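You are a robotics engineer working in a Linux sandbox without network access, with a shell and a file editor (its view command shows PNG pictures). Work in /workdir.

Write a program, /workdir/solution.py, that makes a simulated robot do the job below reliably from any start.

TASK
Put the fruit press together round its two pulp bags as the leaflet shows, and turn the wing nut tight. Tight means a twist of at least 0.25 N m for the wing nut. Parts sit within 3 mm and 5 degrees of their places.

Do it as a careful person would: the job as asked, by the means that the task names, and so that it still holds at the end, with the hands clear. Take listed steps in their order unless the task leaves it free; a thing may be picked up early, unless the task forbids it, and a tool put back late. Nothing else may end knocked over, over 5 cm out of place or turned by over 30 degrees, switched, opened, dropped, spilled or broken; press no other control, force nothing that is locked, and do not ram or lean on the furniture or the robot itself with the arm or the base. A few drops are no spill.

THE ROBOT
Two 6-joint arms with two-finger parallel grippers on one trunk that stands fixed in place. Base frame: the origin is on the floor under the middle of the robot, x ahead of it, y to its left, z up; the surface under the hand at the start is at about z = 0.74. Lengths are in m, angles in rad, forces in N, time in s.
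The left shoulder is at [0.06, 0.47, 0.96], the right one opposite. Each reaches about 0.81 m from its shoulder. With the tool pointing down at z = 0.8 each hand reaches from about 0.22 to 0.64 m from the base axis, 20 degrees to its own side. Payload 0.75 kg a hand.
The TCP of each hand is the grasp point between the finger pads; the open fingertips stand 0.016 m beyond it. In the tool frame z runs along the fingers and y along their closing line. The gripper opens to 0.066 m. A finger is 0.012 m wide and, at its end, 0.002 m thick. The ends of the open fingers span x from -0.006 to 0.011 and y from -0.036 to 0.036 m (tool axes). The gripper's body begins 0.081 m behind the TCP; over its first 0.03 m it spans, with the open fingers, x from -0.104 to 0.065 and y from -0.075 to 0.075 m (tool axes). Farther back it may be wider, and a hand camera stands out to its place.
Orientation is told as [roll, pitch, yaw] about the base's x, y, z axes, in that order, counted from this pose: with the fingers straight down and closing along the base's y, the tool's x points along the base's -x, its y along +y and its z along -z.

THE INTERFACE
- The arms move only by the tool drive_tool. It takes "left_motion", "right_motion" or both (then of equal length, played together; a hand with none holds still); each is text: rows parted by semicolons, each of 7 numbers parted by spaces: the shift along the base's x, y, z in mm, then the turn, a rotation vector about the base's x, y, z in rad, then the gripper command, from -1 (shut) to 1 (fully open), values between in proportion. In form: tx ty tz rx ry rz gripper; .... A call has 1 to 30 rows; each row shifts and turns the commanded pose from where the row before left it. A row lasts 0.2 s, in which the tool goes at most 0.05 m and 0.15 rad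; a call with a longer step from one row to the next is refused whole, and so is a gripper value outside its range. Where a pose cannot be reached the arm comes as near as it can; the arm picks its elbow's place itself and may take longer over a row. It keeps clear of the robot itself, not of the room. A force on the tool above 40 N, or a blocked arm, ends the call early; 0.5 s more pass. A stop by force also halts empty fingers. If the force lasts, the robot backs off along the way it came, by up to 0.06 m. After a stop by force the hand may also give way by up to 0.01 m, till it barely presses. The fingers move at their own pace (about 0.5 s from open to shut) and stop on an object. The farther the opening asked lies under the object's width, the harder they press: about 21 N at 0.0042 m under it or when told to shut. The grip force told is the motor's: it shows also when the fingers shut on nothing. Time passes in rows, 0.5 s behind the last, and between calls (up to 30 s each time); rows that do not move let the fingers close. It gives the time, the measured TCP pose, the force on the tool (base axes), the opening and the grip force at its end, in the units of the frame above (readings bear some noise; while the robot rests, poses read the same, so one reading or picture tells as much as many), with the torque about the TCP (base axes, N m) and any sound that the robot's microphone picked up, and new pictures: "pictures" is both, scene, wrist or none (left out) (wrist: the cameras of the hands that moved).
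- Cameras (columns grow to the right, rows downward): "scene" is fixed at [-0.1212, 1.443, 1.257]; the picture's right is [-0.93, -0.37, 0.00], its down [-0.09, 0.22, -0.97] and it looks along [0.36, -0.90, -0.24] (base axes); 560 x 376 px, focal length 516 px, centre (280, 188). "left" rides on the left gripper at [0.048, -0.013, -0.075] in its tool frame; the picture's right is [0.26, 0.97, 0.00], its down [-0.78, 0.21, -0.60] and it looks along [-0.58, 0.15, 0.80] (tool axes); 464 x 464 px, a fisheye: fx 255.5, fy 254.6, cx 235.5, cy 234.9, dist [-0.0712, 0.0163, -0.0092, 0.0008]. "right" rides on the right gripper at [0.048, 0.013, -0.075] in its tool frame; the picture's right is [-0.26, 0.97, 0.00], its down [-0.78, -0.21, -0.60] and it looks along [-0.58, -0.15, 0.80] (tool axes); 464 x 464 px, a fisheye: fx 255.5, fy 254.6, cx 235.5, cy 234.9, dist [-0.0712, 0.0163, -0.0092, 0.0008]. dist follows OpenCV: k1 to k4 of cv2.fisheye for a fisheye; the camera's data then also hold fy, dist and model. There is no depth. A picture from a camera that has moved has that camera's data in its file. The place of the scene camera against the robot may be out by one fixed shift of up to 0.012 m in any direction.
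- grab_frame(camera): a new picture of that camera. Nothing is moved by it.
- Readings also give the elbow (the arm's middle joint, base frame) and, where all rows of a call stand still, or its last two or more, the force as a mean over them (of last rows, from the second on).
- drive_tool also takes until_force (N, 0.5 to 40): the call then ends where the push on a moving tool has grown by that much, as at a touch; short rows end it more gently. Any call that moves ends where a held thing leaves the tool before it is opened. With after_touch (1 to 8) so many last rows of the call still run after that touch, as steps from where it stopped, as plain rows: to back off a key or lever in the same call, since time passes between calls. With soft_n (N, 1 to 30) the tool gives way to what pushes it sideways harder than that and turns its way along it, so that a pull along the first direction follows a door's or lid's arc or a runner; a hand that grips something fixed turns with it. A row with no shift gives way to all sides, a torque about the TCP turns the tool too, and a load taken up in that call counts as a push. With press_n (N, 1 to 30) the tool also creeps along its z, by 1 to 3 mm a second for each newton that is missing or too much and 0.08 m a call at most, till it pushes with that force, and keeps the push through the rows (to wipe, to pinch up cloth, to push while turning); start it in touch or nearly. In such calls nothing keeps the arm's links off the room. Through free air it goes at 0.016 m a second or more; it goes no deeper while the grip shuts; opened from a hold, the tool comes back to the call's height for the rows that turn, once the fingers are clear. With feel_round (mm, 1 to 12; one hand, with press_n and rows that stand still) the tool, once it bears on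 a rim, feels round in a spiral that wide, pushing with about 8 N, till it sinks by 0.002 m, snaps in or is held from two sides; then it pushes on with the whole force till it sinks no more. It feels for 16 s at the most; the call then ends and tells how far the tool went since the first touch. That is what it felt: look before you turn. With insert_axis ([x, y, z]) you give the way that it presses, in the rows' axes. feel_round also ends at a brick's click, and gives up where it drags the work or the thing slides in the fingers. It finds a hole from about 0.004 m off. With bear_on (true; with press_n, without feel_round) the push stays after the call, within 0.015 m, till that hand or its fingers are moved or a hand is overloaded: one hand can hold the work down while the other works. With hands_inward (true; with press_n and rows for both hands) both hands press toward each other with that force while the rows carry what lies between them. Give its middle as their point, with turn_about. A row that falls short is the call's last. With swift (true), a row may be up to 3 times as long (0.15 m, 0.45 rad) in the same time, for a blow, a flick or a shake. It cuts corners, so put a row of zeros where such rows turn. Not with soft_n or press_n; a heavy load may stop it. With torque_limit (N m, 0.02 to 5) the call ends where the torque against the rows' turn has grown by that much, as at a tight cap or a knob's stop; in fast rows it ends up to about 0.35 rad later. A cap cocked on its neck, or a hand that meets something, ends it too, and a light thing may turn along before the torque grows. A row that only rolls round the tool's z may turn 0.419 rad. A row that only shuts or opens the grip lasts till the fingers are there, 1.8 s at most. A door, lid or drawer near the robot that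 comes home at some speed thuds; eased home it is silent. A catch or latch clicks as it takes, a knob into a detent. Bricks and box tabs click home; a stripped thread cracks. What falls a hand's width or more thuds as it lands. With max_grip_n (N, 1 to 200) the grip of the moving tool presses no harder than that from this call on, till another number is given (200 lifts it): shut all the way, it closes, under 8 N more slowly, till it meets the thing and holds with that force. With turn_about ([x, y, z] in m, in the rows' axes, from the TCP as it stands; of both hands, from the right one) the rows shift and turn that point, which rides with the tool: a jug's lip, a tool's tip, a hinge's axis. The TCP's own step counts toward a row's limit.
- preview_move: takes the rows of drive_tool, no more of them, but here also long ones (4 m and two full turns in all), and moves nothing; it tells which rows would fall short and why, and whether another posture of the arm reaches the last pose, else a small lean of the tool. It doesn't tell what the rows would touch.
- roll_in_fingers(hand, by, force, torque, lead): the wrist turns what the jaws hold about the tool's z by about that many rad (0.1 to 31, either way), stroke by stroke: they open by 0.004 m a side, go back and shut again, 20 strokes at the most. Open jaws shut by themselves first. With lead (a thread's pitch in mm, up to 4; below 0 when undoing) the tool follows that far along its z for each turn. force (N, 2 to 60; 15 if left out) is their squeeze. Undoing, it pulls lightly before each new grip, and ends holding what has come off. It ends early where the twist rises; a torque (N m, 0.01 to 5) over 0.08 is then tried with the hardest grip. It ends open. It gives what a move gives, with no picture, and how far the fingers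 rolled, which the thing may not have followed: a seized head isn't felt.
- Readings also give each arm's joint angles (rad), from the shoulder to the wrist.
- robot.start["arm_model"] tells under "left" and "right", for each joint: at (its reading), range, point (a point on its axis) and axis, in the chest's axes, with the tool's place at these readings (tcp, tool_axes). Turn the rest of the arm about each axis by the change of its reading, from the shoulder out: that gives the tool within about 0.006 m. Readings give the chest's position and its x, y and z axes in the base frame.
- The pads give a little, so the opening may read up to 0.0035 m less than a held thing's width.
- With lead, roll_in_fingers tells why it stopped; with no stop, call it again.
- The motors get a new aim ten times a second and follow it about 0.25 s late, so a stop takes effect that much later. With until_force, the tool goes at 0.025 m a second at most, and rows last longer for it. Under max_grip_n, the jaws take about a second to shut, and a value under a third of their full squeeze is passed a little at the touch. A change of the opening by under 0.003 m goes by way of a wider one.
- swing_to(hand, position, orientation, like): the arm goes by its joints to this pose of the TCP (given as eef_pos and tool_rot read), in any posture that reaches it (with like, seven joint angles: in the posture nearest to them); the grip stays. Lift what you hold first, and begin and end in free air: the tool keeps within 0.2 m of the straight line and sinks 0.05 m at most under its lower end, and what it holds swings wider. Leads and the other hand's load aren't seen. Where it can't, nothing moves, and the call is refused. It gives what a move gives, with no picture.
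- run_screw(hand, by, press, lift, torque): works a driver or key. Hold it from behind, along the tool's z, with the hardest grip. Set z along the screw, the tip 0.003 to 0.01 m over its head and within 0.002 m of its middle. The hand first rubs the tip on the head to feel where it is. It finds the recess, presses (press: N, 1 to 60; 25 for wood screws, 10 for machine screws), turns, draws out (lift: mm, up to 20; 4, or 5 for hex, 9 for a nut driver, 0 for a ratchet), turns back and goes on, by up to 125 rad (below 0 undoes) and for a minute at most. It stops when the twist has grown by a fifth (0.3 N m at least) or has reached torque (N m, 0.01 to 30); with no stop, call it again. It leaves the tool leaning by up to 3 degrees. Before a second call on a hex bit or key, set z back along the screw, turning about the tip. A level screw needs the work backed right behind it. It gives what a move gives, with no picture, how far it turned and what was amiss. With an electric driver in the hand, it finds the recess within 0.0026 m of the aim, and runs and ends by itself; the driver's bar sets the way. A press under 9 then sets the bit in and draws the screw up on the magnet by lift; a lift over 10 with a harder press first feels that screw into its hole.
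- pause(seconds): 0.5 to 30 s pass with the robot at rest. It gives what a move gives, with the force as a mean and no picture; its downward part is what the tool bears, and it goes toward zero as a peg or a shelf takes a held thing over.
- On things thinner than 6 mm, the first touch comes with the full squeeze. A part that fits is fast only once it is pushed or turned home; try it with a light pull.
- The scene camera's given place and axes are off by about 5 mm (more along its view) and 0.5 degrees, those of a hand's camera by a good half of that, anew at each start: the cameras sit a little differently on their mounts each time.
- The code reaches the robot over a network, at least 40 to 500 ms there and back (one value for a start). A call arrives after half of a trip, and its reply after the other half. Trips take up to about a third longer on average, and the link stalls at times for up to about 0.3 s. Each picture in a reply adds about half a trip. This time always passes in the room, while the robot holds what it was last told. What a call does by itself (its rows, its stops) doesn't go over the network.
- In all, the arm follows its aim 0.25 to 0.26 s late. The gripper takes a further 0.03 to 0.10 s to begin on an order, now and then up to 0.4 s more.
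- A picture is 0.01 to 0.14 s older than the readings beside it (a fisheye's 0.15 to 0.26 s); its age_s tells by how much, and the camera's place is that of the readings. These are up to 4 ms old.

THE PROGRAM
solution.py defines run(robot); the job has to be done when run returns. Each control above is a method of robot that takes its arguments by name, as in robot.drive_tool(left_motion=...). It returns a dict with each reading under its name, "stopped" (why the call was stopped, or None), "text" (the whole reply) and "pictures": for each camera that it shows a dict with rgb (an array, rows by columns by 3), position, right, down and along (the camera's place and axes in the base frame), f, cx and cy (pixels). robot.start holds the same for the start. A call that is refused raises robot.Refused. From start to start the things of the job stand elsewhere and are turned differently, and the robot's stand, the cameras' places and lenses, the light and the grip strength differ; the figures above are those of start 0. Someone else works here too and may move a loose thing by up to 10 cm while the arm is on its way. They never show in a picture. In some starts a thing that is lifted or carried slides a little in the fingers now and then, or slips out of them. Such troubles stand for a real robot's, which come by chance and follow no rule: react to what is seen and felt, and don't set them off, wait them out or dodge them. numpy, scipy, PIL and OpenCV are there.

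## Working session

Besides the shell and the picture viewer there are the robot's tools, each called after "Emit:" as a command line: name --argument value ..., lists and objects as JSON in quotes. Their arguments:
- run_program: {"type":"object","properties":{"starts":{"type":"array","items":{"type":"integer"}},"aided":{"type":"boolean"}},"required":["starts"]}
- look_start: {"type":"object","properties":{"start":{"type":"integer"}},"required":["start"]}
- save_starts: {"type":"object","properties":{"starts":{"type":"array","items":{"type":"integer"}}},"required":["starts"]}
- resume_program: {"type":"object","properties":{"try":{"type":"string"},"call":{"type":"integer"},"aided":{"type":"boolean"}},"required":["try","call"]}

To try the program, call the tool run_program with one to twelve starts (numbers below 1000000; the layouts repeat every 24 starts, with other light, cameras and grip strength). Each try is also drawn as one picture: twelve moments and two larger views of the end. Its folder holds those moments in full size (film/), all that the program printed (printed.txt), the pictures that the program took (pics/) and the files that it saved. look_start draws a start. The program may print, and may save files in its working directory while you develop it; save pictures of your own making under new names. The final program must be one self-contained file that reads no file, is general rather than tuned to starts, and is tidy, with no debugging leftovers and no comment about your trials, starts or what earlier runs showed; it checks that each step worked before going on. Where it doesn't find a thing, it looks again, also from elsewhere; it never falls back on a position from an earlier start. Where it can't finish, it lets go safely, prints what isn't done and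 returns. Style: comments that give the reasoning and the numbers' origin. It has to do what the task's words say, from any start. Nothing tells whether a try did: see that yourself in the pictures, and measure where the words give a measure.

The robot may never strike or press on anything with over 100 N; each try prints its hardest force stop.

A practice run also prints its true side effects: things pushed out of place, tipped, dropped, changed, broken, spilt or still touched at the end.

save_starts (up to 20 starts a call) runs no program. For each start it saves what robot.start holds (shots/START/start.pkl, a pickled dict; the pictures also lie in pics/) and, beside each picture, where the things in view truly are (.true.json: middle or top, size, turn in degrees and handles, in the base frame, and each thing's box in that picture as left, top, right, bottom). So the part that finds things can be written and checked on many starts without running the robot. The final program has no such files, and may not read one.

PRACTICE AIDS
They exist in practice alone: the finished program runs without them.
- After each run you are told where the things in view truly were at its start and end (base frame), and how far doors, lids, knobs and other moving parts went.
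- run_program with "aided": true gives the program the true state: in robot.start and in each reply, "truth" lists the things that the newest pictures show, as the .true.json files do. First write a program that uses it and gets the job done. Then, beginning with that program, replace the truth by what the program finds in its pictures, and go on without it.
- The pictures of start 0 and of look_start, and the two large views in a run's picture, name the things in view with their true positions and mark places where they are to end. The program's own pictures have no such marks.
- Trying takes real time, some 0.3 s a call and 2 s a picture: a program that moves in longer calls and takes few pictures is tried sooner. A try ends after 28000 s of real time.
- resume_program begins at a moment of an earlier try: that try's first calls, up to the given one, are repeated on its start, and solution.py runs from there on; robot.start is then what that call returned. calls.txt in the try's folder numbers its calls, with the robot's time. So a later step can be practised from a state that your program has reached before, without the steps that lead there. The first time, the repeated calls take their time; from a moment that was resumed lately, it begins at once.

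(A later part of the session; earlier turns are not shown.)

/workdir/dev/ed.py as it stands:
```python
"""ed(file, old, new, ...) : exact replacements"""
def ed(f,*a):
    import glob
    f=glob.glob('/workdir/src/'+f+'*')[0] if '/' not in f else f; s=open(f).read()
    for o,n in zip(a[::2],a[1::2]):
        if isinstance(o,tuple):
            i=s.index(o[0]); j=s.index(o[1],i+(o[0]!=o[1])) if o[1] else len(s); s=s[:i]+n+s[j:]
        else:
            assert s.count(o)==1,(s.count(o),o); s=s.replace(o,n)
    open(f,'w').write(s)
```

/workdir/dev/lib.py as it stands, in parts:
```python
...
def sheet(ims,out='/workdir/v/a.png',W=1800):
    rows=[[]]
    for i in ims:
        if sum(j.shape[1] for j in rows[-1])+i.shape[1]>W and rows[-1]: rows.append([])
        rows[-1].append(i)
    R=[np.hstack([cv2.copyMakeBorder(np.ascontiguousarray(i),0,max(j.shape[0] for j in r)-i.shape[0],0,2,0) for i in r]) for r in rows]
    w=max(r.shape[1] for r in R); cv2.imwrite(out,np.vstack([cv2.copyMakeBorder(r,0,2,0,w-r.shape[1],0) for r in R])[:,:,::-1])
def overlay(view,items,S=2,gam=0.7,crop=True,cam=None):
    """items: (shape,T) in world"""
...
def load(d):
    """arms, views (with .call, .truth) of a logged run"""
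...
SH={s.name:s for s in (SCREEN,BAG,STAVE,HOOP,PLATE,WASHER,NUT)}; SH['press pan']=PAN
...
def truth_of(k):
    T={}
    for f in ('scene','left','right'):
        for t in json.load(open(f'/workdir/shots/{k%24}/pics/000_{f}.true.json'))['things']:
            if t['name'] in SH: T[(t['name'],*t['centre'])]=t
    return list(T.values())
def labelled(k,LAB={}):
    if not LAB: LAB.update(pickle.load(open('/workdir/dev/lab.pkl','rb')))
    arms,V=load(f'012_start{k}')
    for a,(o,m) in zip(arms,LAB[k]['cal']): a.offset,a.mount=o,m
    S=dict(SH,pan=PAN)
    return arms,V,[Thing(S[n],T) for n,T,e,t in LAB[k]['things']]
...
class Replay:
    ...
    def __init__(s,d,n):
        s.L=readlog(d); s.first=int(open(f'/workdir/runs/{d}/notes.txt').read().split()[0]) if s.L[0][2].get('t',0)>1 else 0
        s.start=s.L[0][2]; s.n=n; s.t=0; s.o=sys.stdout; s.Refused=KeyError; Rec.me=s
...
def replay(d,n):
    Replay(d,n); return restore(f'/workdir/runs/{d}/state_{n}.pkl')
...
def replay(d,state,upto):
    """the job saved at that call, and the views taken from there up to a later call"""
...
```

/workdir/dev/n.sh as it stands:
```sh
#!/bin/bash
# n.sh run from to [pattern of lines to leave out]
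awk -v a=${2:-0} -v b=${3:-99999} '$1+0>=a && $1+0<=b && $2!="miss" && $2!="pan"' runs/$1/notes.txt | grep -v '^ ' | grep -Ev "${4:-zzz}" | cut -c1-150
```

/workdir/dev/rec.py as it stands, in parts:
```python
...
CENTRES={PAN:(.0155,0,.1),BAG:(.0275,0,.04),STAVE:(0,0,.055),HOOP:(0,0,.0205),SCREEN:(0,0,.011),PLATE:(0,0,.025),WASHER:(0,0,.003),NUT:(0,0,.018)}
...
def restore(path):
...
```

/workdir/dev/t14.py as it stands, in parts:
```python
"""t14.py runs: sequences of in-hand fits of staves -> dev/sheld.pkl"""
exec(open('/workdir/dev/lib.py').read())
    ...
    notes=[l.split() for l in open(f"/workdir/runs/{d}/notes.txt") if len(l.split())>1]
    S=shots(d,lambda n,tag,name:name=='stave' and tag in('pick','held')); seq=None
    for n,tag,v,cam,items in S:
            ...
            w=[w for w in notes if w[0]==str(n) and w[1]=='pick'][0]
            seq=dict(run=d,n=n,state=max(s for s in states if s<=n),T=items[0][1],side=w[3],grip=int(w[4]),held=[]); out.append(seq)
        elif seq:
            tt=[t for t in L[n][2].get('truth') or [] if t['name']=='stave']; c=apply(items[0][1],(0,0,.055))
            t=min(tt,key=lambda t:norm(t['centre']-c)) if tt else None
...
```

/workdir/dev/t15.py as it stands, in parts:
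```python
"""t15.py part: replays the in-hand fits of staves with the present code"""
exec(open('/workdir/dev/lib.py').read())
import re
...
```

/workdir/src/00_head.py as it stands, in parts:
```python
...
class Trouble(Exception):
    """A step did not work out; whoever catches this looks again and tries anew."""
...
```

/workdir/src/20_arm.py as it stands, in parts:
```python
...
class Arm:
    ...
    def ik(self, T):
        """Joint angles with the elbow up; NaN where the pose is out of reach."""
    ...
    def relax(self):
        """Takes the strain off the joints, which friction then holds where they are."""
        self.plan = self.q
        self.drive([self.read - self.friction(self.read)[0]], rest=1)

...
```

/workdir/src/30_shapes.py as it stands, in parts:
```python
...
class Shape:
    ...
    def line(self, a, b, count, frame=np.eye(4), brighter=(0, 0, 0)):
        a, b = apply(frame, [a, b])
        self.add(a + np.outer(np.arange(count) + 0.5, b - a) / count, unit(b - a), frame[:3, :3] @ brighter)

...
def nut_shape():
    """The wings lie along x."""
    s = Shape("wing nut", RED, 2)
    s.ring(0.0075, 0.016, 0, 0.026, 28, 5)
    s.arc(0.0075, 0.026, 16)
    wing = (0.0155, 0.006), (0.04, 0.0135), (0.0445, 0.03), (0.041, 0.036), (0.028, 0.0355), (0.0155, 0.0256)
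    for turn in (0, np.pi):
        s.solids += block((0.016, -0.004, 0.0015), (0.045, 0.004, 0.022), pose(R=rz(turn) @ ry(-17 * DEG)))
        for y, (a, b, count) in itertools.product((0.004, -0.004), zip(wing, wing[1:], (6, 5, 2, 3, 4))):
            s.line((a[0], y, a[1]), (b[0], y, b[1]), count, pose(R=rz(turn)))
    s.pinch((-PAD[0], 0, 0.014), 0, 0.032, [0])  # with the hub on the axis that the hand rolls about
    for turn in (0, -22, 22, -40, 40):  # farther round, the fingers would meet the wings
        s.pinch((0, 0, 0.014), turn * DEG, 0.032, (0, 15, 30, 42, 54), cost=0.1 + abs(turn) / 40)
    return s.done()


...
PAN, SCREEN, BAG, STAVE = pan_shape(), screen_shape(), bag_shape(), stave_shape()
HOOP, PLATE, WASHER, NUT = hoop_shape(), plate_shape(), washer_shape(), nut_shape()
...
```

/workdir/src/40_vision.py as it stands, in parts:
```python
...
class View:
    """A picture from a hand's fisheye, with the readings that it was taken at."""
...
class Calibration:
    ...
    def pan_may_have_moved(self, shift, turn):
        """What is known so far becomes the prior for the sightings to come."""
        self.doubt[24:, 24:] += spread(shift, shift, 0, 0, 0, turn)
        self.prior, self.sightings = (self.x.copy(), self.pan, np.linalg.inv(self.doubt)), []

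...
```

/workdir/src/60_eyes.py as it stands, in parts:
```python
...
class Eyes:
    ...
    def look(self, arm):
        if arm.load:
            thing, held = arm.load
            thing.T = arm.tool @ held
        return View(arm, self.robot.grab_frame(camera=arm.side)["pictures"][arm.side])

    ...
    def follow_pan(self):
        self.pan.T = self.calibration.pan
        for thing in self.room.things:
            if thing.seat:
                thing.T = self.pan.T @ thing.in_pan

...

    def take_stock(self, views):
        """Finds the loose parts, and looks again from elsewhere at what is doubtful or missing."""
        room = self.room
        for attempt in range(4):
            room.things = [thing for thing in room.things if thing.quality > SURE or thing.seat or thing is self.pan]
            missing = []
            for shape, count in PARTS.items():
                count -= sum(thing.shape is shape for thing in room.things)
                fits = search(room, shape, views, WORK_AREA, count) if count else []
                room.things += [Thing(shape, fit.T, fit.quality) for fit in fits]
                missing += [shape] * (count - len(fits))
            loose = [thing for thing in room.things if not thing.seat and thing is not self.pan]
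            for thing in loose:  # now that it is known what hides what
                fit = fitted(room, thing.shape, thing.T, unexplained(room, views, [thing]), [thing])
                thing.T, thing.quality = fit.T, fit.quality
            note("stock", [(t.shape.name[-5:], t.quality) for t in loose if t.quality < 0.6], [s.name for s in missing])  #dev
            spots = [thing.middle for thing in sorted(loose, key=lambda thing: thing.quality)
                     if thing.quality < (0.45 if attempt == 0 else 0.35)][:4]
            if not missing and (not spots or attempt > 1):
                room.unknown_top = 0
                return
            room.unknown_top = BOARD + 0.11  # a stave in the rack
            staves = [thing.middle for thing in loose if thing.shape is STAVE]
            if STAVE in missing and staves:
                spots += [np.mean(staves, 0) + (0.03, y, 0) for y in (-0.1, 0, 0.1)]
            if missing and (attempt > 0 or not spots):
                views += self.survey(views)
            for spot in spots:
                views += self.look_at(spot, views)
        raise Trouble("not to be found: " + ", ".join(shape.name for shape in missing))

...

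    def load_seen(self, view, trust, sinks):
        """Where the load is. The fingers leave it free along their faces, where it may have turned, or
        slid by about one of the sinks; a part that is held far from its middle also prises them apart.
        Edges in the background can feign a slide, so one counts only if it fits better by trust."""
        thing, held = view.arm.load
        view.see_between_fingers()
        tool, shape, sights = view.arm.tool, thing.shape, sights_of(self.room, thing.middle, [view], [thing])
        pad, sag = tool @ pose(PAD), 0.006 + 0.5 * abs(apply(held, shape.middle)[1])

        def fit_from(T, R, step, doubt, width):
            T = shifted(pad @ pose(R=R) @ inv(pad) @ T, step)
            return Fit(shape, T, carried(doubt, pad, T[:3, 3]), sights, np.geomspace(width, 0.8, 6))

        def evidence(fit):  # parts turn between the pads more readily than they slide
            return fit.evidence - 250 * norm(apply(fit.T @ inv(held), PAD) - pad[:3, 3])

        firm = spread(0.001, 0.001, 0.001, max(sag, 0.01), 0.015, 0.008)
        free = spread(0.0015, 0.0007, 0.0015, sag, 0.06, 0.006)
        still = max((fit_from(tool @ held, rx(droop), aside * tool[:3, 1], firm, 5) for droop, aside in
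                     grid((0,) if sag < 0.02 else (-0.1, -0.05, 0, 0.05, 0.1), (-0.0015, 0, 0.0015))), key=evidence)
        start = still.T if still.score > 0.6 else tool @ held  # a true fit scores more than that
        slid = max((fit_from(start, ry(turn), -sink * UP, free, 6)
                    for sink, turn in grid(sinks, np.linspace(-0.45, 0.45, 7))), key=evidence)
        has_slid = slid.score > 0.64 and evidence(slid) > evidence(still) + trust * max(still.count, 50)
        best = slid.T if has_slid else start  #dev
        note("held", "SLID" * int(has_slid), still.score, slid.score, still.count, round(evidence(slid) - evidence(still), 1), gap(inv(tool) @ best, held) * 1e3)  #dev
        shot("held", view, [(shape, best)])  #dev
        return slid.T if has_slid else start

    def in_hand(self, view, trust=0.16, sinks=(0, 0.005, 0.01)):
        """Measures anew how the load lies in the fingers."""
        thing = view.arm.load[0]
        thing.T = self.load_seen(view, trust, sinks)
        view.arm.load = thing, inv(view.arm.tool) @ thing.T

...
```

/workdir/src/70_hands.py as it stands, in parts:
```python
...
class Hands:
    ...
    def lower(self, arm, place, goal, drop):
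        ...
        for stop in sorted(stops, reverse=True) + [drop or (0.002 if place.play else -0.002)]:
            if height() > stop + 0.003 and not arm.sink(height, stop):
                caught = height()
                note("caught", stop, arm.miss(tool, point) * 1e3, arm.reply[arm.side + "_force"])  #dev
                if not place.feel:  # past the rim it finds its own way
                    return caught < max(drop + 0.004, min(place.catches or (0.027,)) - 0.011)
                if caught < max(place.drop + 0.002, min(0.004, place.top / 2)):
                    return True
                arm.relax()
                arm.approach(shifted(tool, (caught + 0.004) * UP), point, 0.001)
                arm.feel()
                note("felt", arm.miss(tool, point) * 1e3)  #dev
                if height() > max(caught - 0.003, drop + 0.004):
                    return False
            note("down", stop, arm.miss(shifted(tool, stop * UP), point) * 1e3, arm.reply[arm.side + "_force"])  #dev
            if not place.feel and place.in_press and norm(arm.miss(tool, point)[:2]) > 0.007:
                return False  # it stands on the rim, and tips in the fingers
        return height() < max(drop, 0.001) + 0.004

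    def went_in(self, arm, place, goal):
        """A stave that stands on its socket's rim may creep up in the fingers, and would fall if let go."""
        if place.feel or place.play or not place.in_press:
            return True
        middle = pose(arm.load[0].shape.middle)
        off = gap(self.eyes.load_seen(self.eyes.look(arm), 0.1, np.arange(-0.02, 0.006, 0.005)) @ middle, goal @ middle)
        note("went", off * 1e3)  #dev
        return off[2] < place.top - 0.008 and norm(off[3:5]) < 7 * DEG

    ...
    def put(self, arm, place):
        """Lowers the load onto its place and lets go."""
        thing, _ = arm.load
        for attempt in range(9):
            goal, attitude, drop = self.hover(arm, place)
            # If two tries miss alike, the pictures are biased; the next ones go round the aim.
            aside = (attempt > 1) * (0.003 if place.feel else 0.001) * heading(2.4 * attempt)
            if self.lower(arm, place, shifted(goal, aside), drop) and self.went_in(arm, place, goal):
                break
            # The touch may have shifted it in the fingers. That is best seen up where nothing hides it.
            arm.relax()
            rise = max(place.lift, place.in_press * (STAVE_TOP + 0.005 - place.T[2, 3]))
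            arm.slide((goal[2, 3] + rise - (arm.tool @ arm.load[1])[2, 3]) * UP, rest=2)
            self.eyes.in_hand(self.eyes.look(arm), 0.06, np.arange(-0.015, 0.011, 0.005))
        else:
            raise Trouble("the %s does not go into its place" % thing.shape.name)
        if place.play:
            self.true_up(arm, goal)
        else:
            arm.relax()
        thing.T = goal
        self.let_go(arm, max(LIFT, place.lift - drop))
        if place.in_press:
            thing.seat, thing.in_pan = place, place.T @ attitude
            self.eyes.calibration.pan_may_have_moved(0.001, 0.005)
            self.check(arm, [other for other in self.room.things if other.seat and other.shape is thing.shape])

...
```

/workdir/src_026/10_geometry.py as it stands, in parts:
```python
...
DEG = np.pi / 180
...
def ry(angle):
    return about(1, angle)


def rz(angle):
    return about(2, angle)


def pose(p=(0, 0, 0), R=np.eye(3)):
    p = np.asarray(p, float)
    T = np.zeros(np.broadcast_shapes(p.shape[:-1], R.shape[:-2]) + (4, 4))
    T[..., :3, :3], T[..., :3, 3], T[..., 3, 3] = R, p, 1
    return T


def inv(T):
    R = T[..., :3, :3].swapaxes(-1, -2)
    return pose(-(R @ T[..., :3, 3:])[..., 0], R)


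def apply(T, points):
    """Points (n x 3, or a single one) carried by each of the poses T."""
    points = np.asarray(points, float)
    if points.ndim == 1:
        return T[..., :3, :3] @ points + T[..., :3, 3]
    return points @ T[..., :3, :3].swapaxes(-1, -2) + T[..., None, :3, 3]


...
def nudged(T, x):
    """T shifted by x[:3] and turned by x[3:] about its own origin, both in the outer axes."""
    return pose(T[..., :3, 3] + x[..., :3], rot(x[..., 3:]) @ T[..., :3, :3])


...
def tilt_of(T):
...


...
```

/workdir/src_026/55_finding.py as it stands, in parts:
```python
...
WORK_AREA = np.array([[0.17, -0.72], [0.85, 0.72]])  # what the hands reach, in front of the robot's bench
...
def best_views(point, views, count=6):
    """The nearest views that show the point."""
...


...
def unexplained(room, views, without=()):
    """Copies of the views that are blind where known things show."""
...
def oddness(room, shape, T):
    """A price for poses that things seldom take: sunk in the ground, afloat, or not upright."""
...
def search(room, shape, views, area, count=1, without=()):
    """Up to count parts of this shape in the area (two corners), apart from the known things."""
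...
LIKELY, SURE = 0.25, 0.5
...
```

View /workdir/v/a.png

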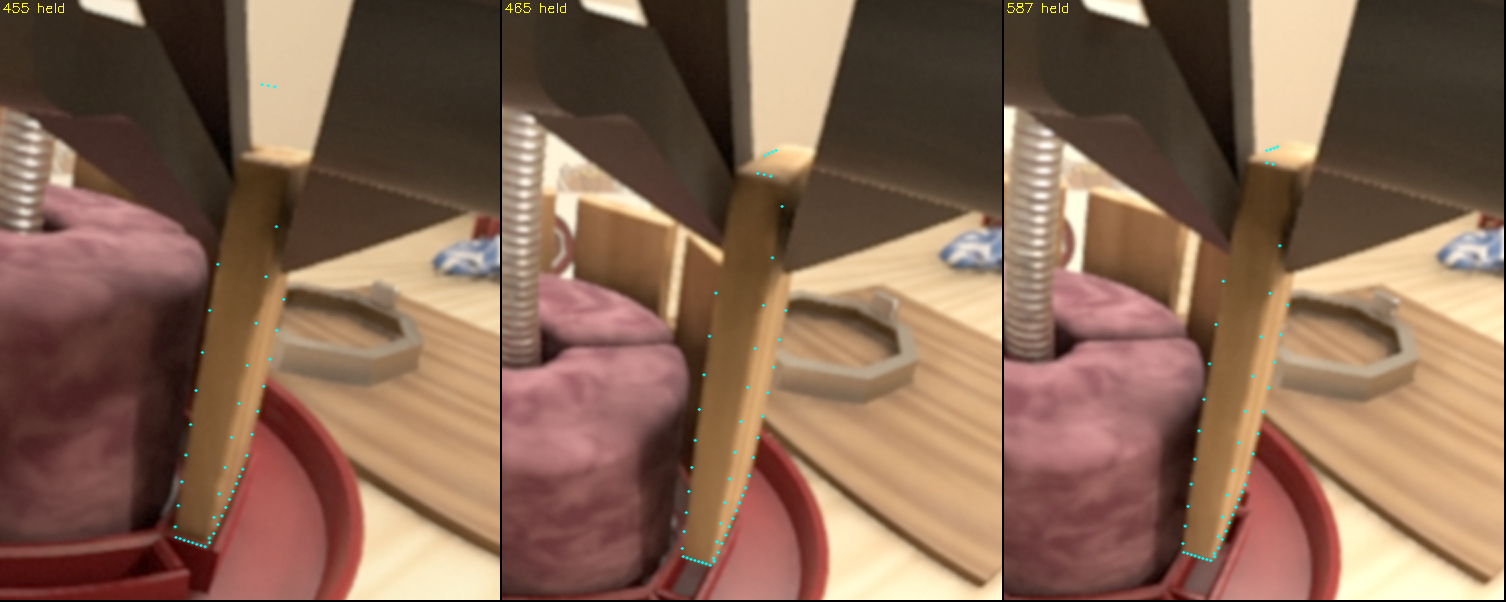

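```bash
cd /workdir; python - <<'E'
exec(open('/workdir/dev/ed.py').read())
ed('60','def in_hand(self, view, trust=0.16, sinks=(0, 0.005, 0.01)):','def in_hand(self, view, sinks=(0, 0.004, 0.008, 0.012)):',
'self.load_seen(view, trust, sinks)','self.load_seen(view, sinks)','def load_seen(self, view, trust, sinks):','def load_seen(self, view, sinks):',
'so one counts only if it fits better by trust.','so one counts only if it fits clearly better.',
'''        has_slid = slid.score > 0.64 and evidence(slid) > evidence(still) + trust * max(still.count, 50)
''','''        margin = 0.06 if shape is STAVE else 0.16  # only a stave shows both its ends
        has_slid = slid.score > 0.64 and evidence(slid) > evidence(still) + margin * max(still.count, 50)
''')
ed('70','self.eyes.look(arm), 0.1, np.arange(-0.02, 0.006, 0.005))','self.eyes.look(arm), np.arange(-0.02, 0.006, 0.005))',
'''            self.eyes.in_hand(self.eyes.look(arm), 0.06, np.arange(-0.015, 0.011, 0.005))
''','''            self.eyes.in_hand(self.eyes.look(arm), np.arange(-0.015, 0.011, 0.005))
            self.eyes.calibration.pan_may_have_moved(0.002, 0.02)
''',
'''        arm.relax()
        if not arm.load:
''','''        if self.eyes.calibration:
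            self.eyes.calibration.pan_may_have_moved(0.003, 0.03)
        arm.relax()
        if not arm.load:
''')
E
sed -n '/^def screen_shape/,/^def stave_shape/p; /^def plate_shape/,/^def fingers_shape/p' src/30_shapes.py; sed -n '/^def hoop_shape/,/^def plate_shape/p' src/30_shapes.py | tail -14; python - <<'E'
exec(open('/workdir/dev/lib.py').read())
job,views=replay('028_start287',616,626)
j2=restore('/workdir/runs/028_start287/state_626.pkl'); nut=[t for t in j2.room.things if t.shape is NUT][0]; print(nut.T, j2.eyes.pan.T[:3,3])
sheet([overlay(v,[(NUT,nut.T)],6) for v in views])
print([t for t in views[-1].truth if t['name']=='wing nut'])
E
```

```text
def screen_shape():
    s = Shape("drain screen", WHITE, 24)
    s.ring(0.008, 0.0524, 0, 0.003, 48, 0)
    s.ring(0.008, 0.011, 0.003, 0.022, 16, 4)
    s.arc(0.008, 0.022, 16, brighter=1)
    s.pinch((0, 0, 0.014), 0, 0.022, (0, 20, 30, 36, 42, 48, -50, -56), gap=0.005)
    return s.done()


def bag_shape():
    """Half a ring; x points from the flat face to the round one."""
    s = Shape("pulp bag", PINK, reversible_about=0.04)
    flat, inner, outer, bottom, top = 0.0025, 0.0138, 0.0505, 0.002, 0.078  # its edges are rounded
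    s.solids = tube(inner, outer, bottom, top, low=(flat, -9))
    s.barrel(outer, bottom, top, 14)
    for z in (bottom, top):
        s.arc(outer, z, 32, half=math.acos(flat / outer))
        s.arc(inner, z, 8, half=math.acos(flat / inner))
    for side in (1, -1):
        s.line((flat, side * outer, bottom), (flat, side * outer, top), 12)
        for z in (bottom, top):
            s.line((flat, side * inner, z), (flat, side * outer, z), 7)
        # Beside the notch the fingers clear the spindle. A finger that reaches right into the notch
        # wedges there, so the slanting grips rest on its corner.
        s.pinch((0.0265, -side * 0.021, 0.07), side * np.pi / 2, 0.047, (-35, -20, 0, 20, 30, 40, 50), gap=0.007)
        for turn in (np.pi / 2, -np.pi / 2):
            s.pinch(0.0315 * heading(side * 62 * DEG) + 0.07 * UP, side * 62 * DEG + turn, 0.041, (0, 20, 35, 50),
                    cost=1.5, gap=0.005)
    return s.done(tube(inner, outer + 0.001, 0, top + 0.003, low=(flat, -9)))


def stave_shape():
def plate_shape():
    s = Shape("pressing plate", CHERRY, 24)
    s.ring(0.0075, 0.0544, 0, 0.0135, 56, 2)
    s.ring(0.0075, 0.0197, 0.0135, 0.049, 28, 6)
    s.arc(0.0075, 0.049, 20, brighter=1)
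    s.pinch((0, 0, 0.036), 0, 0.04, (0, 12, 24, 36, 45))
    return s.done()


def washer_shape():
    s = Shape("thrust washer", BRASS, 24, reversible_about=0.003)
    s.ring(0.0078, 0.0212, 0.0005, 0.0055, 36, 1)
    s.arc(0.0078, 0.0055, 16)
    for lean in (0, 12, 24, 36, 45):  # the lowest corner of the fingertips ends 0.5 mm over its base
        ahead, down = math.sin(lean * DEG), math.cos(lean * DEG)
        s.pinch((-0.004 * ahead, 0, 0.0005 + 0.008 * down + 0.0055 * ahead), 0, 0.042, [lean], cost=lean / 60)
    return s.done()


def nut_shape():
    """The wings lie along x."""
    s = Shape("wing nut", RED, 2)
    s.ring(0.0075, 0.016, 0, 0.026, 28, 5)
    s.arc(0.0075, 0.026, 16)
    wing = (0.0155, 0.006), (0.04, 0.0135), (0.0445, 0.03), (0.041, 0.036), (0.028, 0.0355), (0.0155, 0.0256)
    for turn in (0, np.pi):
        s.solids += block((0.016, -0.004, 0.0015), (0.045, 0.004, 0.022), pose(R=rz(turn) @ ry(-17 * DEG)))
        for y, (a, b, count) in itertools.product((0.004, -0.004), zip(wing, wing[1:], (6, 5, 2, 3, 4))):
            s.line((a[0], y, a[1]), (b[0], y, b[1]), count, pose(R=rz(turn)))
    s.pinch((-PAD[0], 0, 0.014), 0, 0.032, [0])  # with the hub on the axis that the hand rolls about
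    for turn in (0, -22, 22, -40, 40):  # farther round, the fingers would meet the wings
        s.pinch((0, 0, 0.014), turn * DEG, 0.032, (0, 15, 30, 42, 54), cost=0.1 + abs(turn) / 40)
    return s.done()


def fingers_shape():
        frame = pose(R=rz(k * np.pi / 4))
        s.solids += block((0.0685, -0.071 * half, 0), (0.071, 0.071 * half, 0.021), frame)
        s.solids += block((0.0573, -0.071 * half, 0.018), (0.071, 0.071 * half, 0.021), frame)
        for x, z in ((0.0724, 0), (0.071, 0.021), (0.0573, 0.021)):
            s.line((x, -x * half, z), (x, x * half, z), 8, frame)
    for side in (1, -1):
        lug = (0.0624, -0.0128, 0.021), (0.0674, 0.0128, 0.0403)
        s.box(*lug, (1, 6, 5), pose(R=rz(side * np.pi / 2)))
        bulk += block(*lug, pose(R=rz(side * np.pi / 2)))
        s.pinch((0, side * 0.065, 0.032), 0, 0.006, (0, 12, 24, 36, 45))
    return s.done(bulk, (0.018, 0.021))  # skirt and lugs mirror what is round them


def plate_shape():
[[-0.9095 -0.1533  0.3865  0.4271]
 [-0.3857 -0.0366 -0.9219  0.0173]
 [ 0.1554 -0.9875 -0.0258  0.7548]
 [ 0.      0.      0.      1.    ]] [0.4185 0.112  0.7398]
[{'name': 'wing nut', 'centre': [0.427, 0.003, 0.756], 'size': [0.089, 0.032, 0.036], 'yaw': -156.0, 'tilt': 90, 'foot_top_z': [0.733, 0.779]}]
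```

View /workdir/v/a.png

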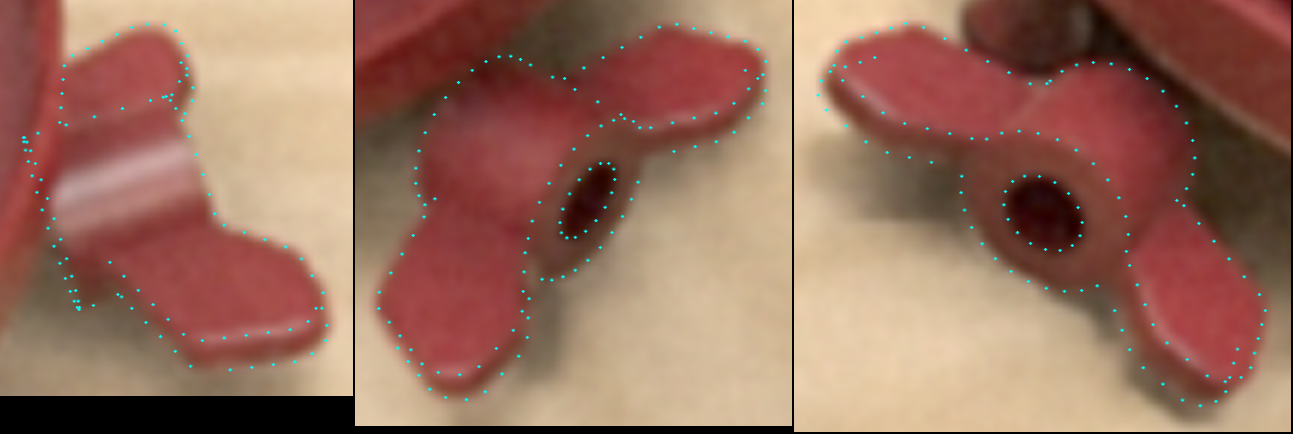

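```bash
cd /workdir; grep -h -A12 "slipped out" runs/02[5678]*/notes.txt | grep "slipped\|refound\|in press" | cut -c1-100; python - <<'E'
exec(open('/workdir/dev/lib.py').read())
for k in range(24):
    T=truth_of(k); print(k,[(t['name'][-6:],t.get('tilt'),t['centre']) for t in T if t.get('tilt',0)>12 and t['name']!='pulp bag' or t['name']=='pulp bag' and t.get('tilt',0)>12]) if any(t.get('tilt',0)>12 for t in T) else 0
print([(t['name'],t['centre'],t['yaw']) for t in truth_of(15) if t['name']!='stave'],[t['centre'] for t in truth_of(15) if t['name']=='stave'])
arms,V,things=labelled(15)
bag=max((t for t in things if t.shape is BAG),key=lambda t:tilt_of(t.T)); print(bag.T)
sheet([overlay(v,[(BAG,bag.T)],4) for v in best_views(bag.middle,V,4)])
E
```

```text
90 TROUBLE the thrust washer slipped out of the fingers
101 refound thrust washer 0.825 [0.009 0.003 0.001] 0.00446
177 TROUBLE the pulp bag slipped out of the fingers
191 refound pulp bag 0.373 [0.052 0.168 0.042] 0.0175
549 TROUBLE the pulp bag slipped out of the fingers
571 refound pulp bag 0.54 [0.016 0.080 0.022] 1.6
165 TROUBLE the pulp bag slipped out of the fingers
177 refound pulp bag 0.62 [0.008 -0.009 0.038] 0.00461
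503 TROUBLE the basket hoop slipped out of the fingers
513 refound basket hoop 0.793 [-0.002 -0.004 0.019] 0.00713
613 TROUBLE the wing nut slipped out of the fingers
626 refound wing nut 0.526 [0.017 0.023 0.004] 1.6
1 [('washer', 16, [0.284, 0.171, 0.748])]
3 [('ng nut', 22, [0.404, 0.522, 0.763])]
6 [('washer', 16, [0.417, 0.322, 0.749])]
8 [('lp bag', 16, [0.284, 0.432, 0.787])]
10 [('washer', 27, [0.287, 0.063, 0.752])]
11 [('washer', 21, [0.292, 0.133, 0.75])]
14 [('ng nut', 22, [0.328, 0.348, 0.762])]
15 [('lp bag', 90, [0.479, 0.528, 0.765])]
22 [('ng nut', 28, [0.327, 0.205, 0.763])]
[('press pan', [0.525, 0.017, 0.84], 83.0), ('drain screen', [0.411, -0.225, 0.761], 83.0), ('pulp bag', [0.479, 0.528, 0.765], 165.0), ('pulp bag', [0.526, 0.237, 0.79], -91.0), ('basket hoop', [0.574, -0.277, 0.77], -97.0), ('pressing plate', [0.372, -0.363, 0.775], 52.0), ('thrust washer', [0.325, 0.419, 0.743], 16.0), ('wing nut', [0.394, 0.315, 0.768], 29.0)] [[0.64, 0.418, 0.805], [0.64, 0.346, 0.805], [0.64, 0.274, 0.805], [0.64, 0.202, 0.805], [0.575, 0.418, 0.805], [0.575, 0.346, 0.805], [0.575, 0.274, 0.805], [0.575, 0.202, 0.805]]Traceback (most recent call last):
  File "<stdin>", line 5, in <module>
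  File "<string>", line 84, in labelled
  File "<string>", line 61, in load
  File "<string>", line 6, in readlog
FileNotFoundError: [Errno 2] No such file or directory: '/workdir/runs/012_start15/log.pkl'
```

View /workdir/v/a.png

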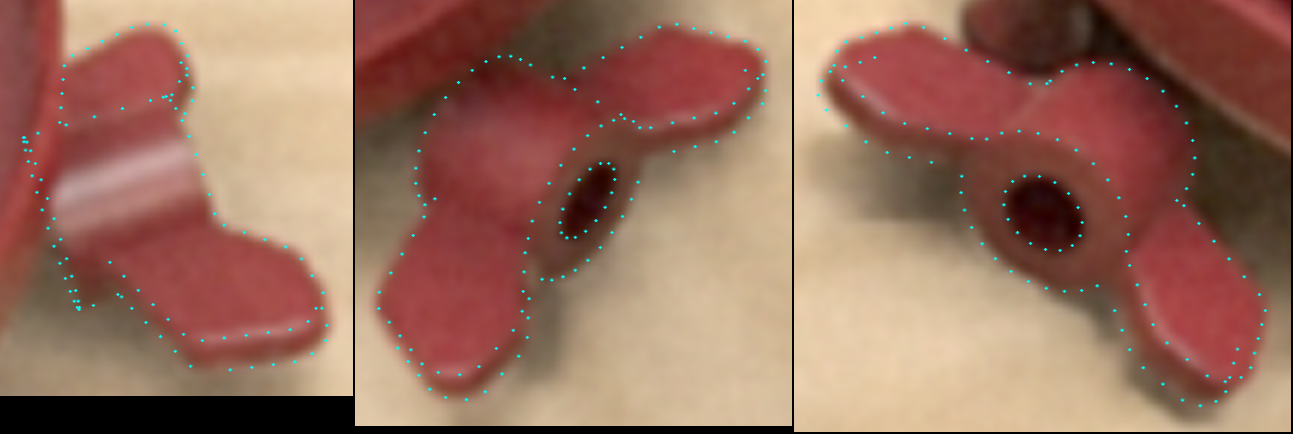

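```bash
cd /workdir; dev/n.sh 028_start280 140 725 "down|push|true|aside" | cut -c1-110 | head -70; python - <<'E'
exec(open('/workdir/dev/lib.py').read())
ims=[]
for f in ('left','scene'):
    im=cv2.imread(f'/workdir/shots/15/pics/000_{f}.png')[:,:,::-1]; ims.append(cv2.resize(im,None,fx=1.6,fy=1.6))
job,views=replay('028_start280',555,571) if os.path.exists('/workdir/runs/028_start280/state_555.pkl') else (None,[])
sheet(ims)
E
```

```text
141 shut 0.022 0.022 [-0.0 0.0 -0.7 1.7 -4.2 1.8]
143 held  0.874 0.856 84 [-0.3 0.3 0.0 -0.9 -4.3 0.4]
143 put drain screen right True 0.36 0.012
146 held  0.823 0.835 84 [-0.0 0.1 0.2 1.2 1.7 -0.6]
163 sits drain screen 0.948 164 [-0.0 -0.1 -1.3 4.4 -2.0 1.3]
163 check 2
163 checkpoint pulp bag t 332.2 cpu 40.9 MB 290
163 next pulp bag [0.063 0.160] [0.783 0.832] 1
167 pick pulp bag left 47 0.525 0.76 93 [1.0 -1.0 0.8 -6.3 -13.9 2.0]
173 shut 0.0467 0.047 [-0.4 0.7 0.2 0.8 -4.3 -1.7]
175 held  0.756 0.766 87 [0.1 0.1 -2.0 13.4 -4.9 7.3]
175 put pulp bag left True 0.206 0
177 stopped stopped in row 11 (left hand): the held thing left the tool; the commanded pose is now the measure
177 TROUBLE the pulp bag slipped out of the fingers
180 checkpoint pulp bag t 364.9 cpu 42.0 MB 290
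191 refound pulp bag 0.373 [0.052 0.168 0.042] 0.0175
191 checkpoint pulp bag t 387.1 cpu 43.7 MB 290
191 next pulp bag [0.1 7.2] [0.8 inf] 1
191 relay pulp bag inf 4.2
195 pick pulp bag left 62 0.0233 0.192 53 [5.2 4.7 -0.1 -1.8 4.7 99.5]
195 TROUBLE the pulp bag is not where it was
198 checkpoint pulp bag t 403.7 cpu 45.3 MB 290
252 stock ((stave 0.558) (stave 0.574) (stave 0.423) (stave 0.0801) (p bag 0.31)) ()
260 stock ((stave 0.598) (stave 0.58) (stave 0.324) (p bag 0.342)) (stave)
314 stock ((stave 0.557) (stave 0.489) (stave 0.425) (p bag 0.331)) (stave)
367 stock ((stave 0.574) (stave 0.477) (stave 0.34) (p bag 0.377)) (stave)
418 TROUBLE not to be found: stave
421 checkpoint pulp bag t 1010.7 cpu 211.0 MB 316
461 stock ((stave 0.572) (stave 0.554) (stave 0.303) (stave 0.0654) (p bag 0.3)) ()
468 stock ((stave 0.502) (stave 0.583) (stave 0.481) (p bag 0.534)) (stave)
518 stock ((stave 0.49) (stave 0.599) (stave 0.528) (stave 0.438) (p bag 0.497) (stave 0.512) (stave 0.337)) (
518 checkpoint pulp bag t 1265.3 cpu 302.5 MB 316
518 next pulp bag [0.1 7.1] [0.8 inf] 1
518 relay pulp bag inf 4.2
521 pick pulp bag left 35 0.501 0.728 100 [-0.2 0.1 1.4 -24.9 5.7 17.4]
528 shut 0.0372 0.041 [-0.3 0.6 0.3 -2.9 -0.3 -2.4]
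530 held  0.709 0.708 82 [-0.5 -0.6 -0.5 -22.4 32.3 -27.0]
530 put pulp bag left False 0 0
532 held  0.784 0.811 82 [0.5 -0.3 0.5 3.7 5.6 -7.3]
541 pick pulp bag left 47 0.558 0.807 93 [0.2 -1.6 0.5 -8.4 -6.0 0.6]
546 shut 0.0464 0.047 [-0.7 0.1 0.3 -2.1 2.0 0.7]
548 held  0.787 0.797 87 [-0.1 0.2 -1.0 15.1 -6.5 2.2]
548 put pulp bag left True 0.073 0
549 stopped stopped in row 7 (left hand): the held thing left the tool; the commanded pose is now the measured
549 TROUBLE the pulp bag slipped out of the fingers
552 checkpoint pulp bag t 1348.0 cpu 304.7 MB 316
571 refound pulp bag 0.54 [0.016 0.080 0.022] 1.6
571 checkpoint pulp bag t 1391.8 cpu 307.2 MB 316
571 next pulp bag [0.1 6.9] [0.8 inf] 1
571 relay pulp bag inf 4.1
576 pick pulp bag left 35 0.459 0.737 88 [-3.5 -0.5 2.8 -33.6 -32.7 -10.2]
582 TROUBLE the pulp bag was in the way of the fingers
585 checkpoint pulp bag t 1422.4 cpu 308.6 MB 316
636 stock ((stave 0.54) (g nut 0.594)) (stave)
644 stock ((stave 0.594) (stave 0.534) (stave 0.571) (stave 0.581) (p bag 0.527) (asher 0.585) (stave 0.358)) 
644 checkpoint pulp bag t 1568.3 cpu 364.7 MB 316
644 next pulp bag [0.1 6.9] [0.8 inf] 1
644 relay pulp bag inf 4.0
648 pick pulp bag left 68 0.454 0.723 99 [-1.7 2.7 2.2 -24.3 -33.5 0.3]
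654 shut 0.0395 0.041 [-0.0 1.2 -3.9 13.3 -3.3 1.7]
656 held  0.39 0.458 86 [0.000 0.000 0.000 -0.000 -0.000 0.000]
656 put pulp bag left False 0 0
660 held  0.39 0.495 84 [0.000 -0.000 -0.000 0.000 -0.000 -0.000]
671 pick pulp bag left 47 0.461 0.699 92 [-5.9 -7.5 0.2 0.7 7.0 129.6]
677 shut 0.0464 0.047 [-0.1 0.4 -1.1 0.4 6.2 -0.7]
679 held  0.663 0.669 87 [-0.5 1.6 -0.3 -8.1 -4.7 -5.8]
679 put pulp bag left True 0.138 0
683 held  0.799 0.783 81 [0.0 -0.2 -0.1 9.3 6.2 4.9]
698 sits pulp bag 0.74 144 [-1.6 0.7 -1.7 -9.9 -12.8 -0.5]
698 check 2
```

View /workdir/v/a.png

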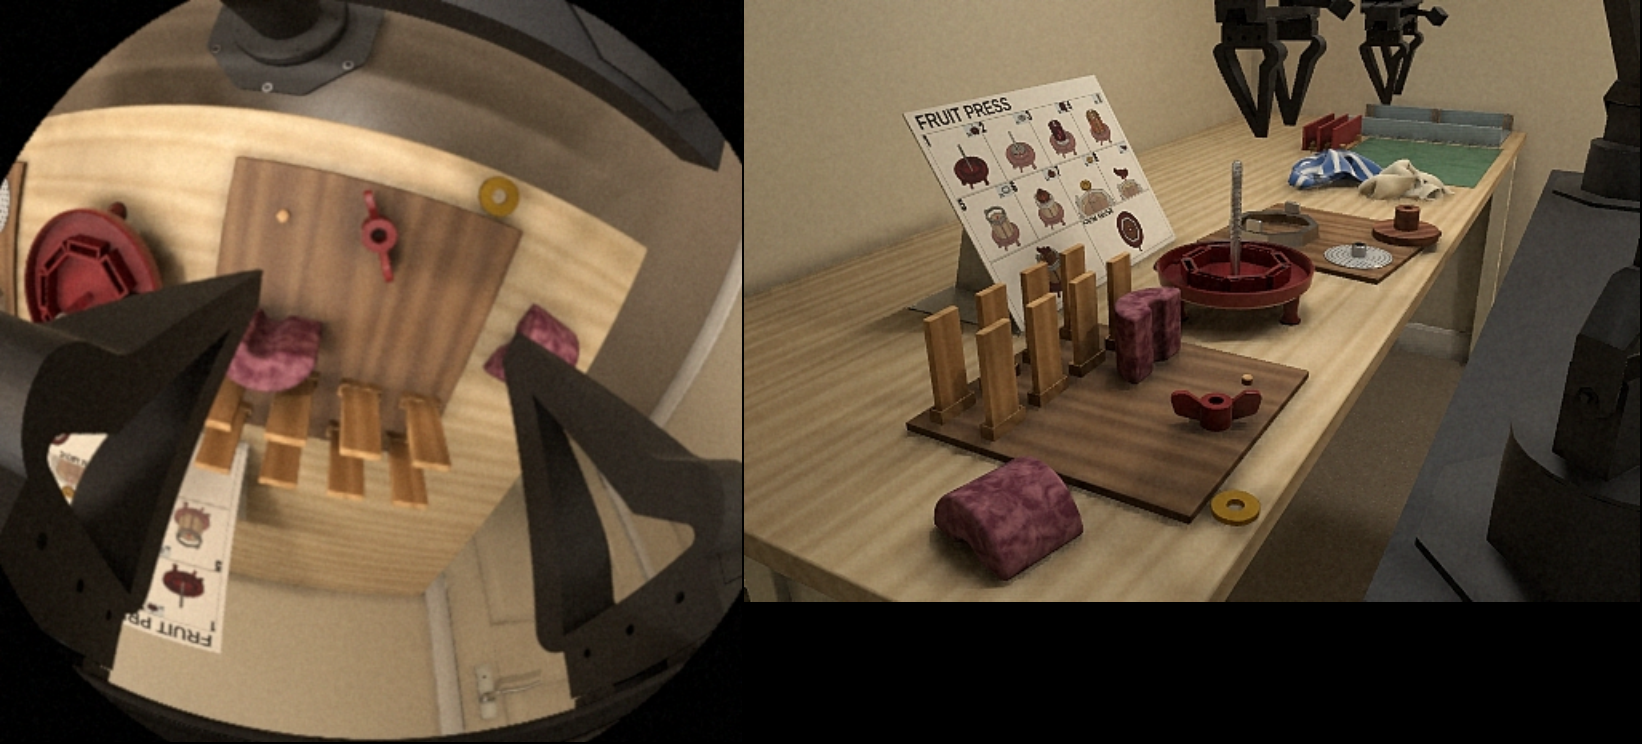

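```bash
cd /workdir; rm -f dev/held.pkl; sed -e "s/name=='stave' and tag/name!='stave' and tag/; s/t\['name'\]=='stave'\]; c=apply(items\[0\]\[1\],(0,0,.055))/t['name']==items[0][0].name]; c=apply(items[0][1],CENTRES[items[0][0]])/; s/side=w\[3\],grip=int(w\[4\])/name=items[0][0].name,side=v.arm.side,grip=int(w[w.index(v.arm.side)+1])/; s/sheld.pkl/oheld.pkl/" dev/t14.py | head -n -2 > dev/t17.py; python dev/t17.py 028 027
cat > dev/t18.py <<'E'
exec(open('/workdir/dev/lib.py').read())
import re
D=pickle.load(open('/workdir/dev/oheld.pkl','rb')); part=int(sys.argv[1]); only=sys.argv[2:]
note=lambda *a:NOTES.append(a); shot=lambda *a:None; NOTES=[]; res=[]; ims=[]
for k,s in enumerate(D):
    if (k%2!=part if not only else '%s:%d'%(s['run'][-3:],s['n']) not in only): continue
    job=restore(f"/workdir/runs/{s['run']}/state_{s['state']}.pkl"); room=job.room; arm=room.arms[s['side']=='right']; sh=SH[s['name']]
    thing=min((t for t in room.things if t.shape is sh),key=lambda t:norm(t.middle-apply(s['T'],sh.middle)))
    txt=open(f"/workdir/runs/{s['run']}/notes.txt").read(); line=[]; held=None; flag=0
    for j,h in enumerate(s['held']):
        tool=h['cam']@inv(h['mount']); arm.mount=h['mount']; arm.read=arm.ik(tool)-arm.offset; arm.opening=h['opening']
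        if held is None:
            g=np.array(re.search(r'^%d held .*\[(.*)\]'%h['n'],txt,re.M).group(1).split(),float)/1e3; held=nudged(inv(tool)@h['T'],-g)
        arm.load=(thing,held); thing.T=tool@held; v=View(arm,h['pic'])
        T=job.eyes.load_seen(v,(0,0.004,0.008,0.012)); held=inv(tool)@T
        if only: ims.append(overlay(v,[(sh,T)],2)); print(h['n'],*map(fmt,NOTES[-1]))
        if h['truth']:
            e,o=[1e3*(h['truth']['centre']-apply(X,CENTRES[sh])) for X in (T,h['T'])]; d=norm(e-o); flag|=d>2 or bool(NOTES[-1][1]) or h['slid']
            line.append('%s%s z%.0f/%.0f d%.0f t%d/%.0f/%.0f;'%('*'*bool(NOTES[-1][1]),'o'*h['slid'],e[2],o[2],d,h['truth']['tilt'],tilt_of(T)/DEG,tilt_of(h['T'])/DEG)); res.append((e[2],o[2]))
    if flag: print(s['run'][-3:],s['n'],s['name'][-6:],s['grip'],' '.join(line),flush=True)
print('ALL',len(res),np.std(res,0))
if only: sheet(ims)
E
python - <<'E'
exec(open('/workdir/dev/ed.py').read())
ed('60',('    def take_stock','            missing = []'),'''    def take_stock(self, views):
        """Finds the loose parts that are not known, and looks again from elsewhere at what is doubtful or missing."""
        room = self.room
        known, loose = [thing for thing in room.things if not thing.lost], []
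        for attempt in range(4):
            room.things = known + [thing for thing in loose if thing.quality > SURE]
''','loose = [thing for thing in room.things if not thing.seat and thing is not self.pan]','loose = room.things[len(known):]',
'''            staves = [thing.middle for thing in loose if thing.shape is STAVE]''','''            staves = [thing.middle for thing in loose if thing.shape is STAVE]''',
'''        raise Trouble("not to be found: "''','''        room.things = known + [thing for thing in loose if thing.quality > SURE]
        raise Trouble("not to be found: "''',
'''        for thing in self.room.things:
            thing.quality = 0.0
''','')
E
(python dev/t18.py 0 > v/h0.txt & python dev/t18.py 1 > v/h1.txt; wait); cat v/h0.txt v/h1.txt | cut -c1-170
```

```text
269 183 lp bag 41 * z8/-3 d13 t1/8/2;  z7/-2 d12 t2/10/0;
ALL 161 [1.8978 1.7073]
269 712 t hoop 3  z-1/1 d2 t1/1/3;  z-2/-0 d1 t2/2/1;
278 562 t hoop 21  z-1/3 d5 t1/1/4;  z-2/-2 d0 t2/2/2;
ALL 162 [1.298  1.3108]
```

```bash
cd /workdir; python dev/t18.py 0 269:183 | cut -c1-150; grep "^19[0-9] held" runs/027_start269/notes.txt; cat > dev/t19.py <<'E'
exec(open('/workdir/dev/lib.py').read())
d='027_start267'; print([l for l in open(f'/workdir/runs/{d}/notes.txt') if 'TROUBLE' in l or 'checkpoint' in l or 'stock' in l][-14:])
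job,views=replay(d,541,int(sys.argv[1])); room=job.room; lost=[t for t in room.things if t.lost][0]
print(len(views),[t for t in views[-1].truth if t['name']=='stave' and t['tilt']>20])
room.things.remove(lost); mid=np.array([.516,.157,.744]); t0=time.time()
_f=fitted
def fitted(*a,**k):
    f=_f(*a,**k); print('  ',apply(f.T,STAVE.middle),'tilt %.1f'%tilt_of(f.T),'score %.2f col %.2f n %d q %.2f odd %.2f'%(f.score,f.colour,f.count,f.quality,oddness(room,STAVE,f.T))); return f
fits=search(room,STAVE,views,WORK_AREA); print(fits,time.time()-t0)
T=pose(mid,rz(25*DEG)@ry(np.pi/2))@pose(-STAVE.middle)
print('truth'); fs=[fitted(room,STAVE,pose(mid,rz(a*DEG)@ry(np.pi/2))@pose(-STAVE.middle),unexplained(room,views)) for a in (25,115)]; f=max(fs,key=lambda f:f.quality)
sheet([overlay(v,[(STAVE,f.T)],3) for v in best_views(mid,views,6)])
E
python dev/t19.py 601 | cut -c1-900
```

```text
192 held SLID 0.742 0.735 48 9.9 [9.3 1.3 15.0 -4.1 167.4 -3.1]
197 held  0.677 0.683 93 1.3 [0.5 -0.8 -1.4 -3.4 -2.5 -1.2]
269 183 lp bag 41 * z8/-3 d13 t1/8/2;  z7/-2 d12 t2/10/0;
ALL 2 [0.39   0.7054]
192 held  0.761 0.786 48 [-1.1 0.4 0.2 -2.9 -14.5 -3.0]
197 held  0.8 0.715 49 [0.2 0.5 0.5 -5.5 5.2 -1.3]
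['948 TROUBLE not to be found: stave\n', '951 checkpoint stave t 1954.2 cpu 310.5 MB 282\n', '991 stock ((stave 0.594)) (stave)\n', '999 stock () (stave)\n', '1047 stock () (stave)\n', '1094 stock () (stave)\n', '1144 TROUBLE not to be found: stave\n', '1147 checkpoint stave t 2459.9 cpu 417.8 MB 282\n', '1187 stock () (stave)\n', '1195 stock () (stave)\n', '1244 stock () (stave)\n', '1291 stock () (stave)\n', '1341 TROUBLE not to be found: stave\n', '1344 checkpoint end t 2973.5 cpu 512.9 MB 282\n']
28 [{'name': 'stave', 'centre': [0.516, 0.157, 0.744], 'size': [0.04, 0.009, 0.11], 'yaw': 25.0, 'tilt': 90, 'foot_top_z': [0.74, 0.749]}]
   [0.4797 0.115  0.748 ] tilt 1.6 score 0.38 col -0.33 n 214 q 0.00 odd 0.10
   [0.4634 0.1595 0.7492] tilt 1.5 score 0.27 col -0.30 n 227 q 0.00 odd 0.10
   [0.6391 0.2799 0.8045] tilt 0.4 score 0.32 col -0.58 n 316 q 0.00 odd 0.03
   [0.4563 0.1772 0.7653] tilt 1.5 score 0.13 col -0.22 n 234 q 0.00 odd 0.13
   [0.6985 0.2678 0.7653] tilt 1.6 score 0.38 col -0.73 n 397 q 0.00 odd 0.10
   [0.625  0.4423 0.7699] tilt 1.6 score 0.47 col -0.21 n 300 q 0.00 odd 0.11
   [0.5038 0.1539 0.7984] tilt 0.4 score 0.19 col 0.14 n 506 q 0.03 odd 0.02
   [0.5424 0.2318 0.7727] tilt 1.3 score 0.12 col -0.77 n 339 q 0.00 odd 0.08
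   [0.4888 0.1434 0.7641] tilt 1.5 score 0.19 col -0.04 n 281 q 0.00 odd 0.10
   [0.5021 0.19   0.7982] tilt 0.3 score 0.26 col -0.28 n 449 q 0.00 odd 0.02
[] 3.6160099506378174
truth
   [0.5146 0.1593 0.7455] tilt 1.6 score 0.04 col -0.70 n 288 q 0.00 odd 0.10
   [0.515  0.1632 0.7444] tilt 1.6 score 0.64 col 0.04 n 444 q 0.02 odd 0.10
```

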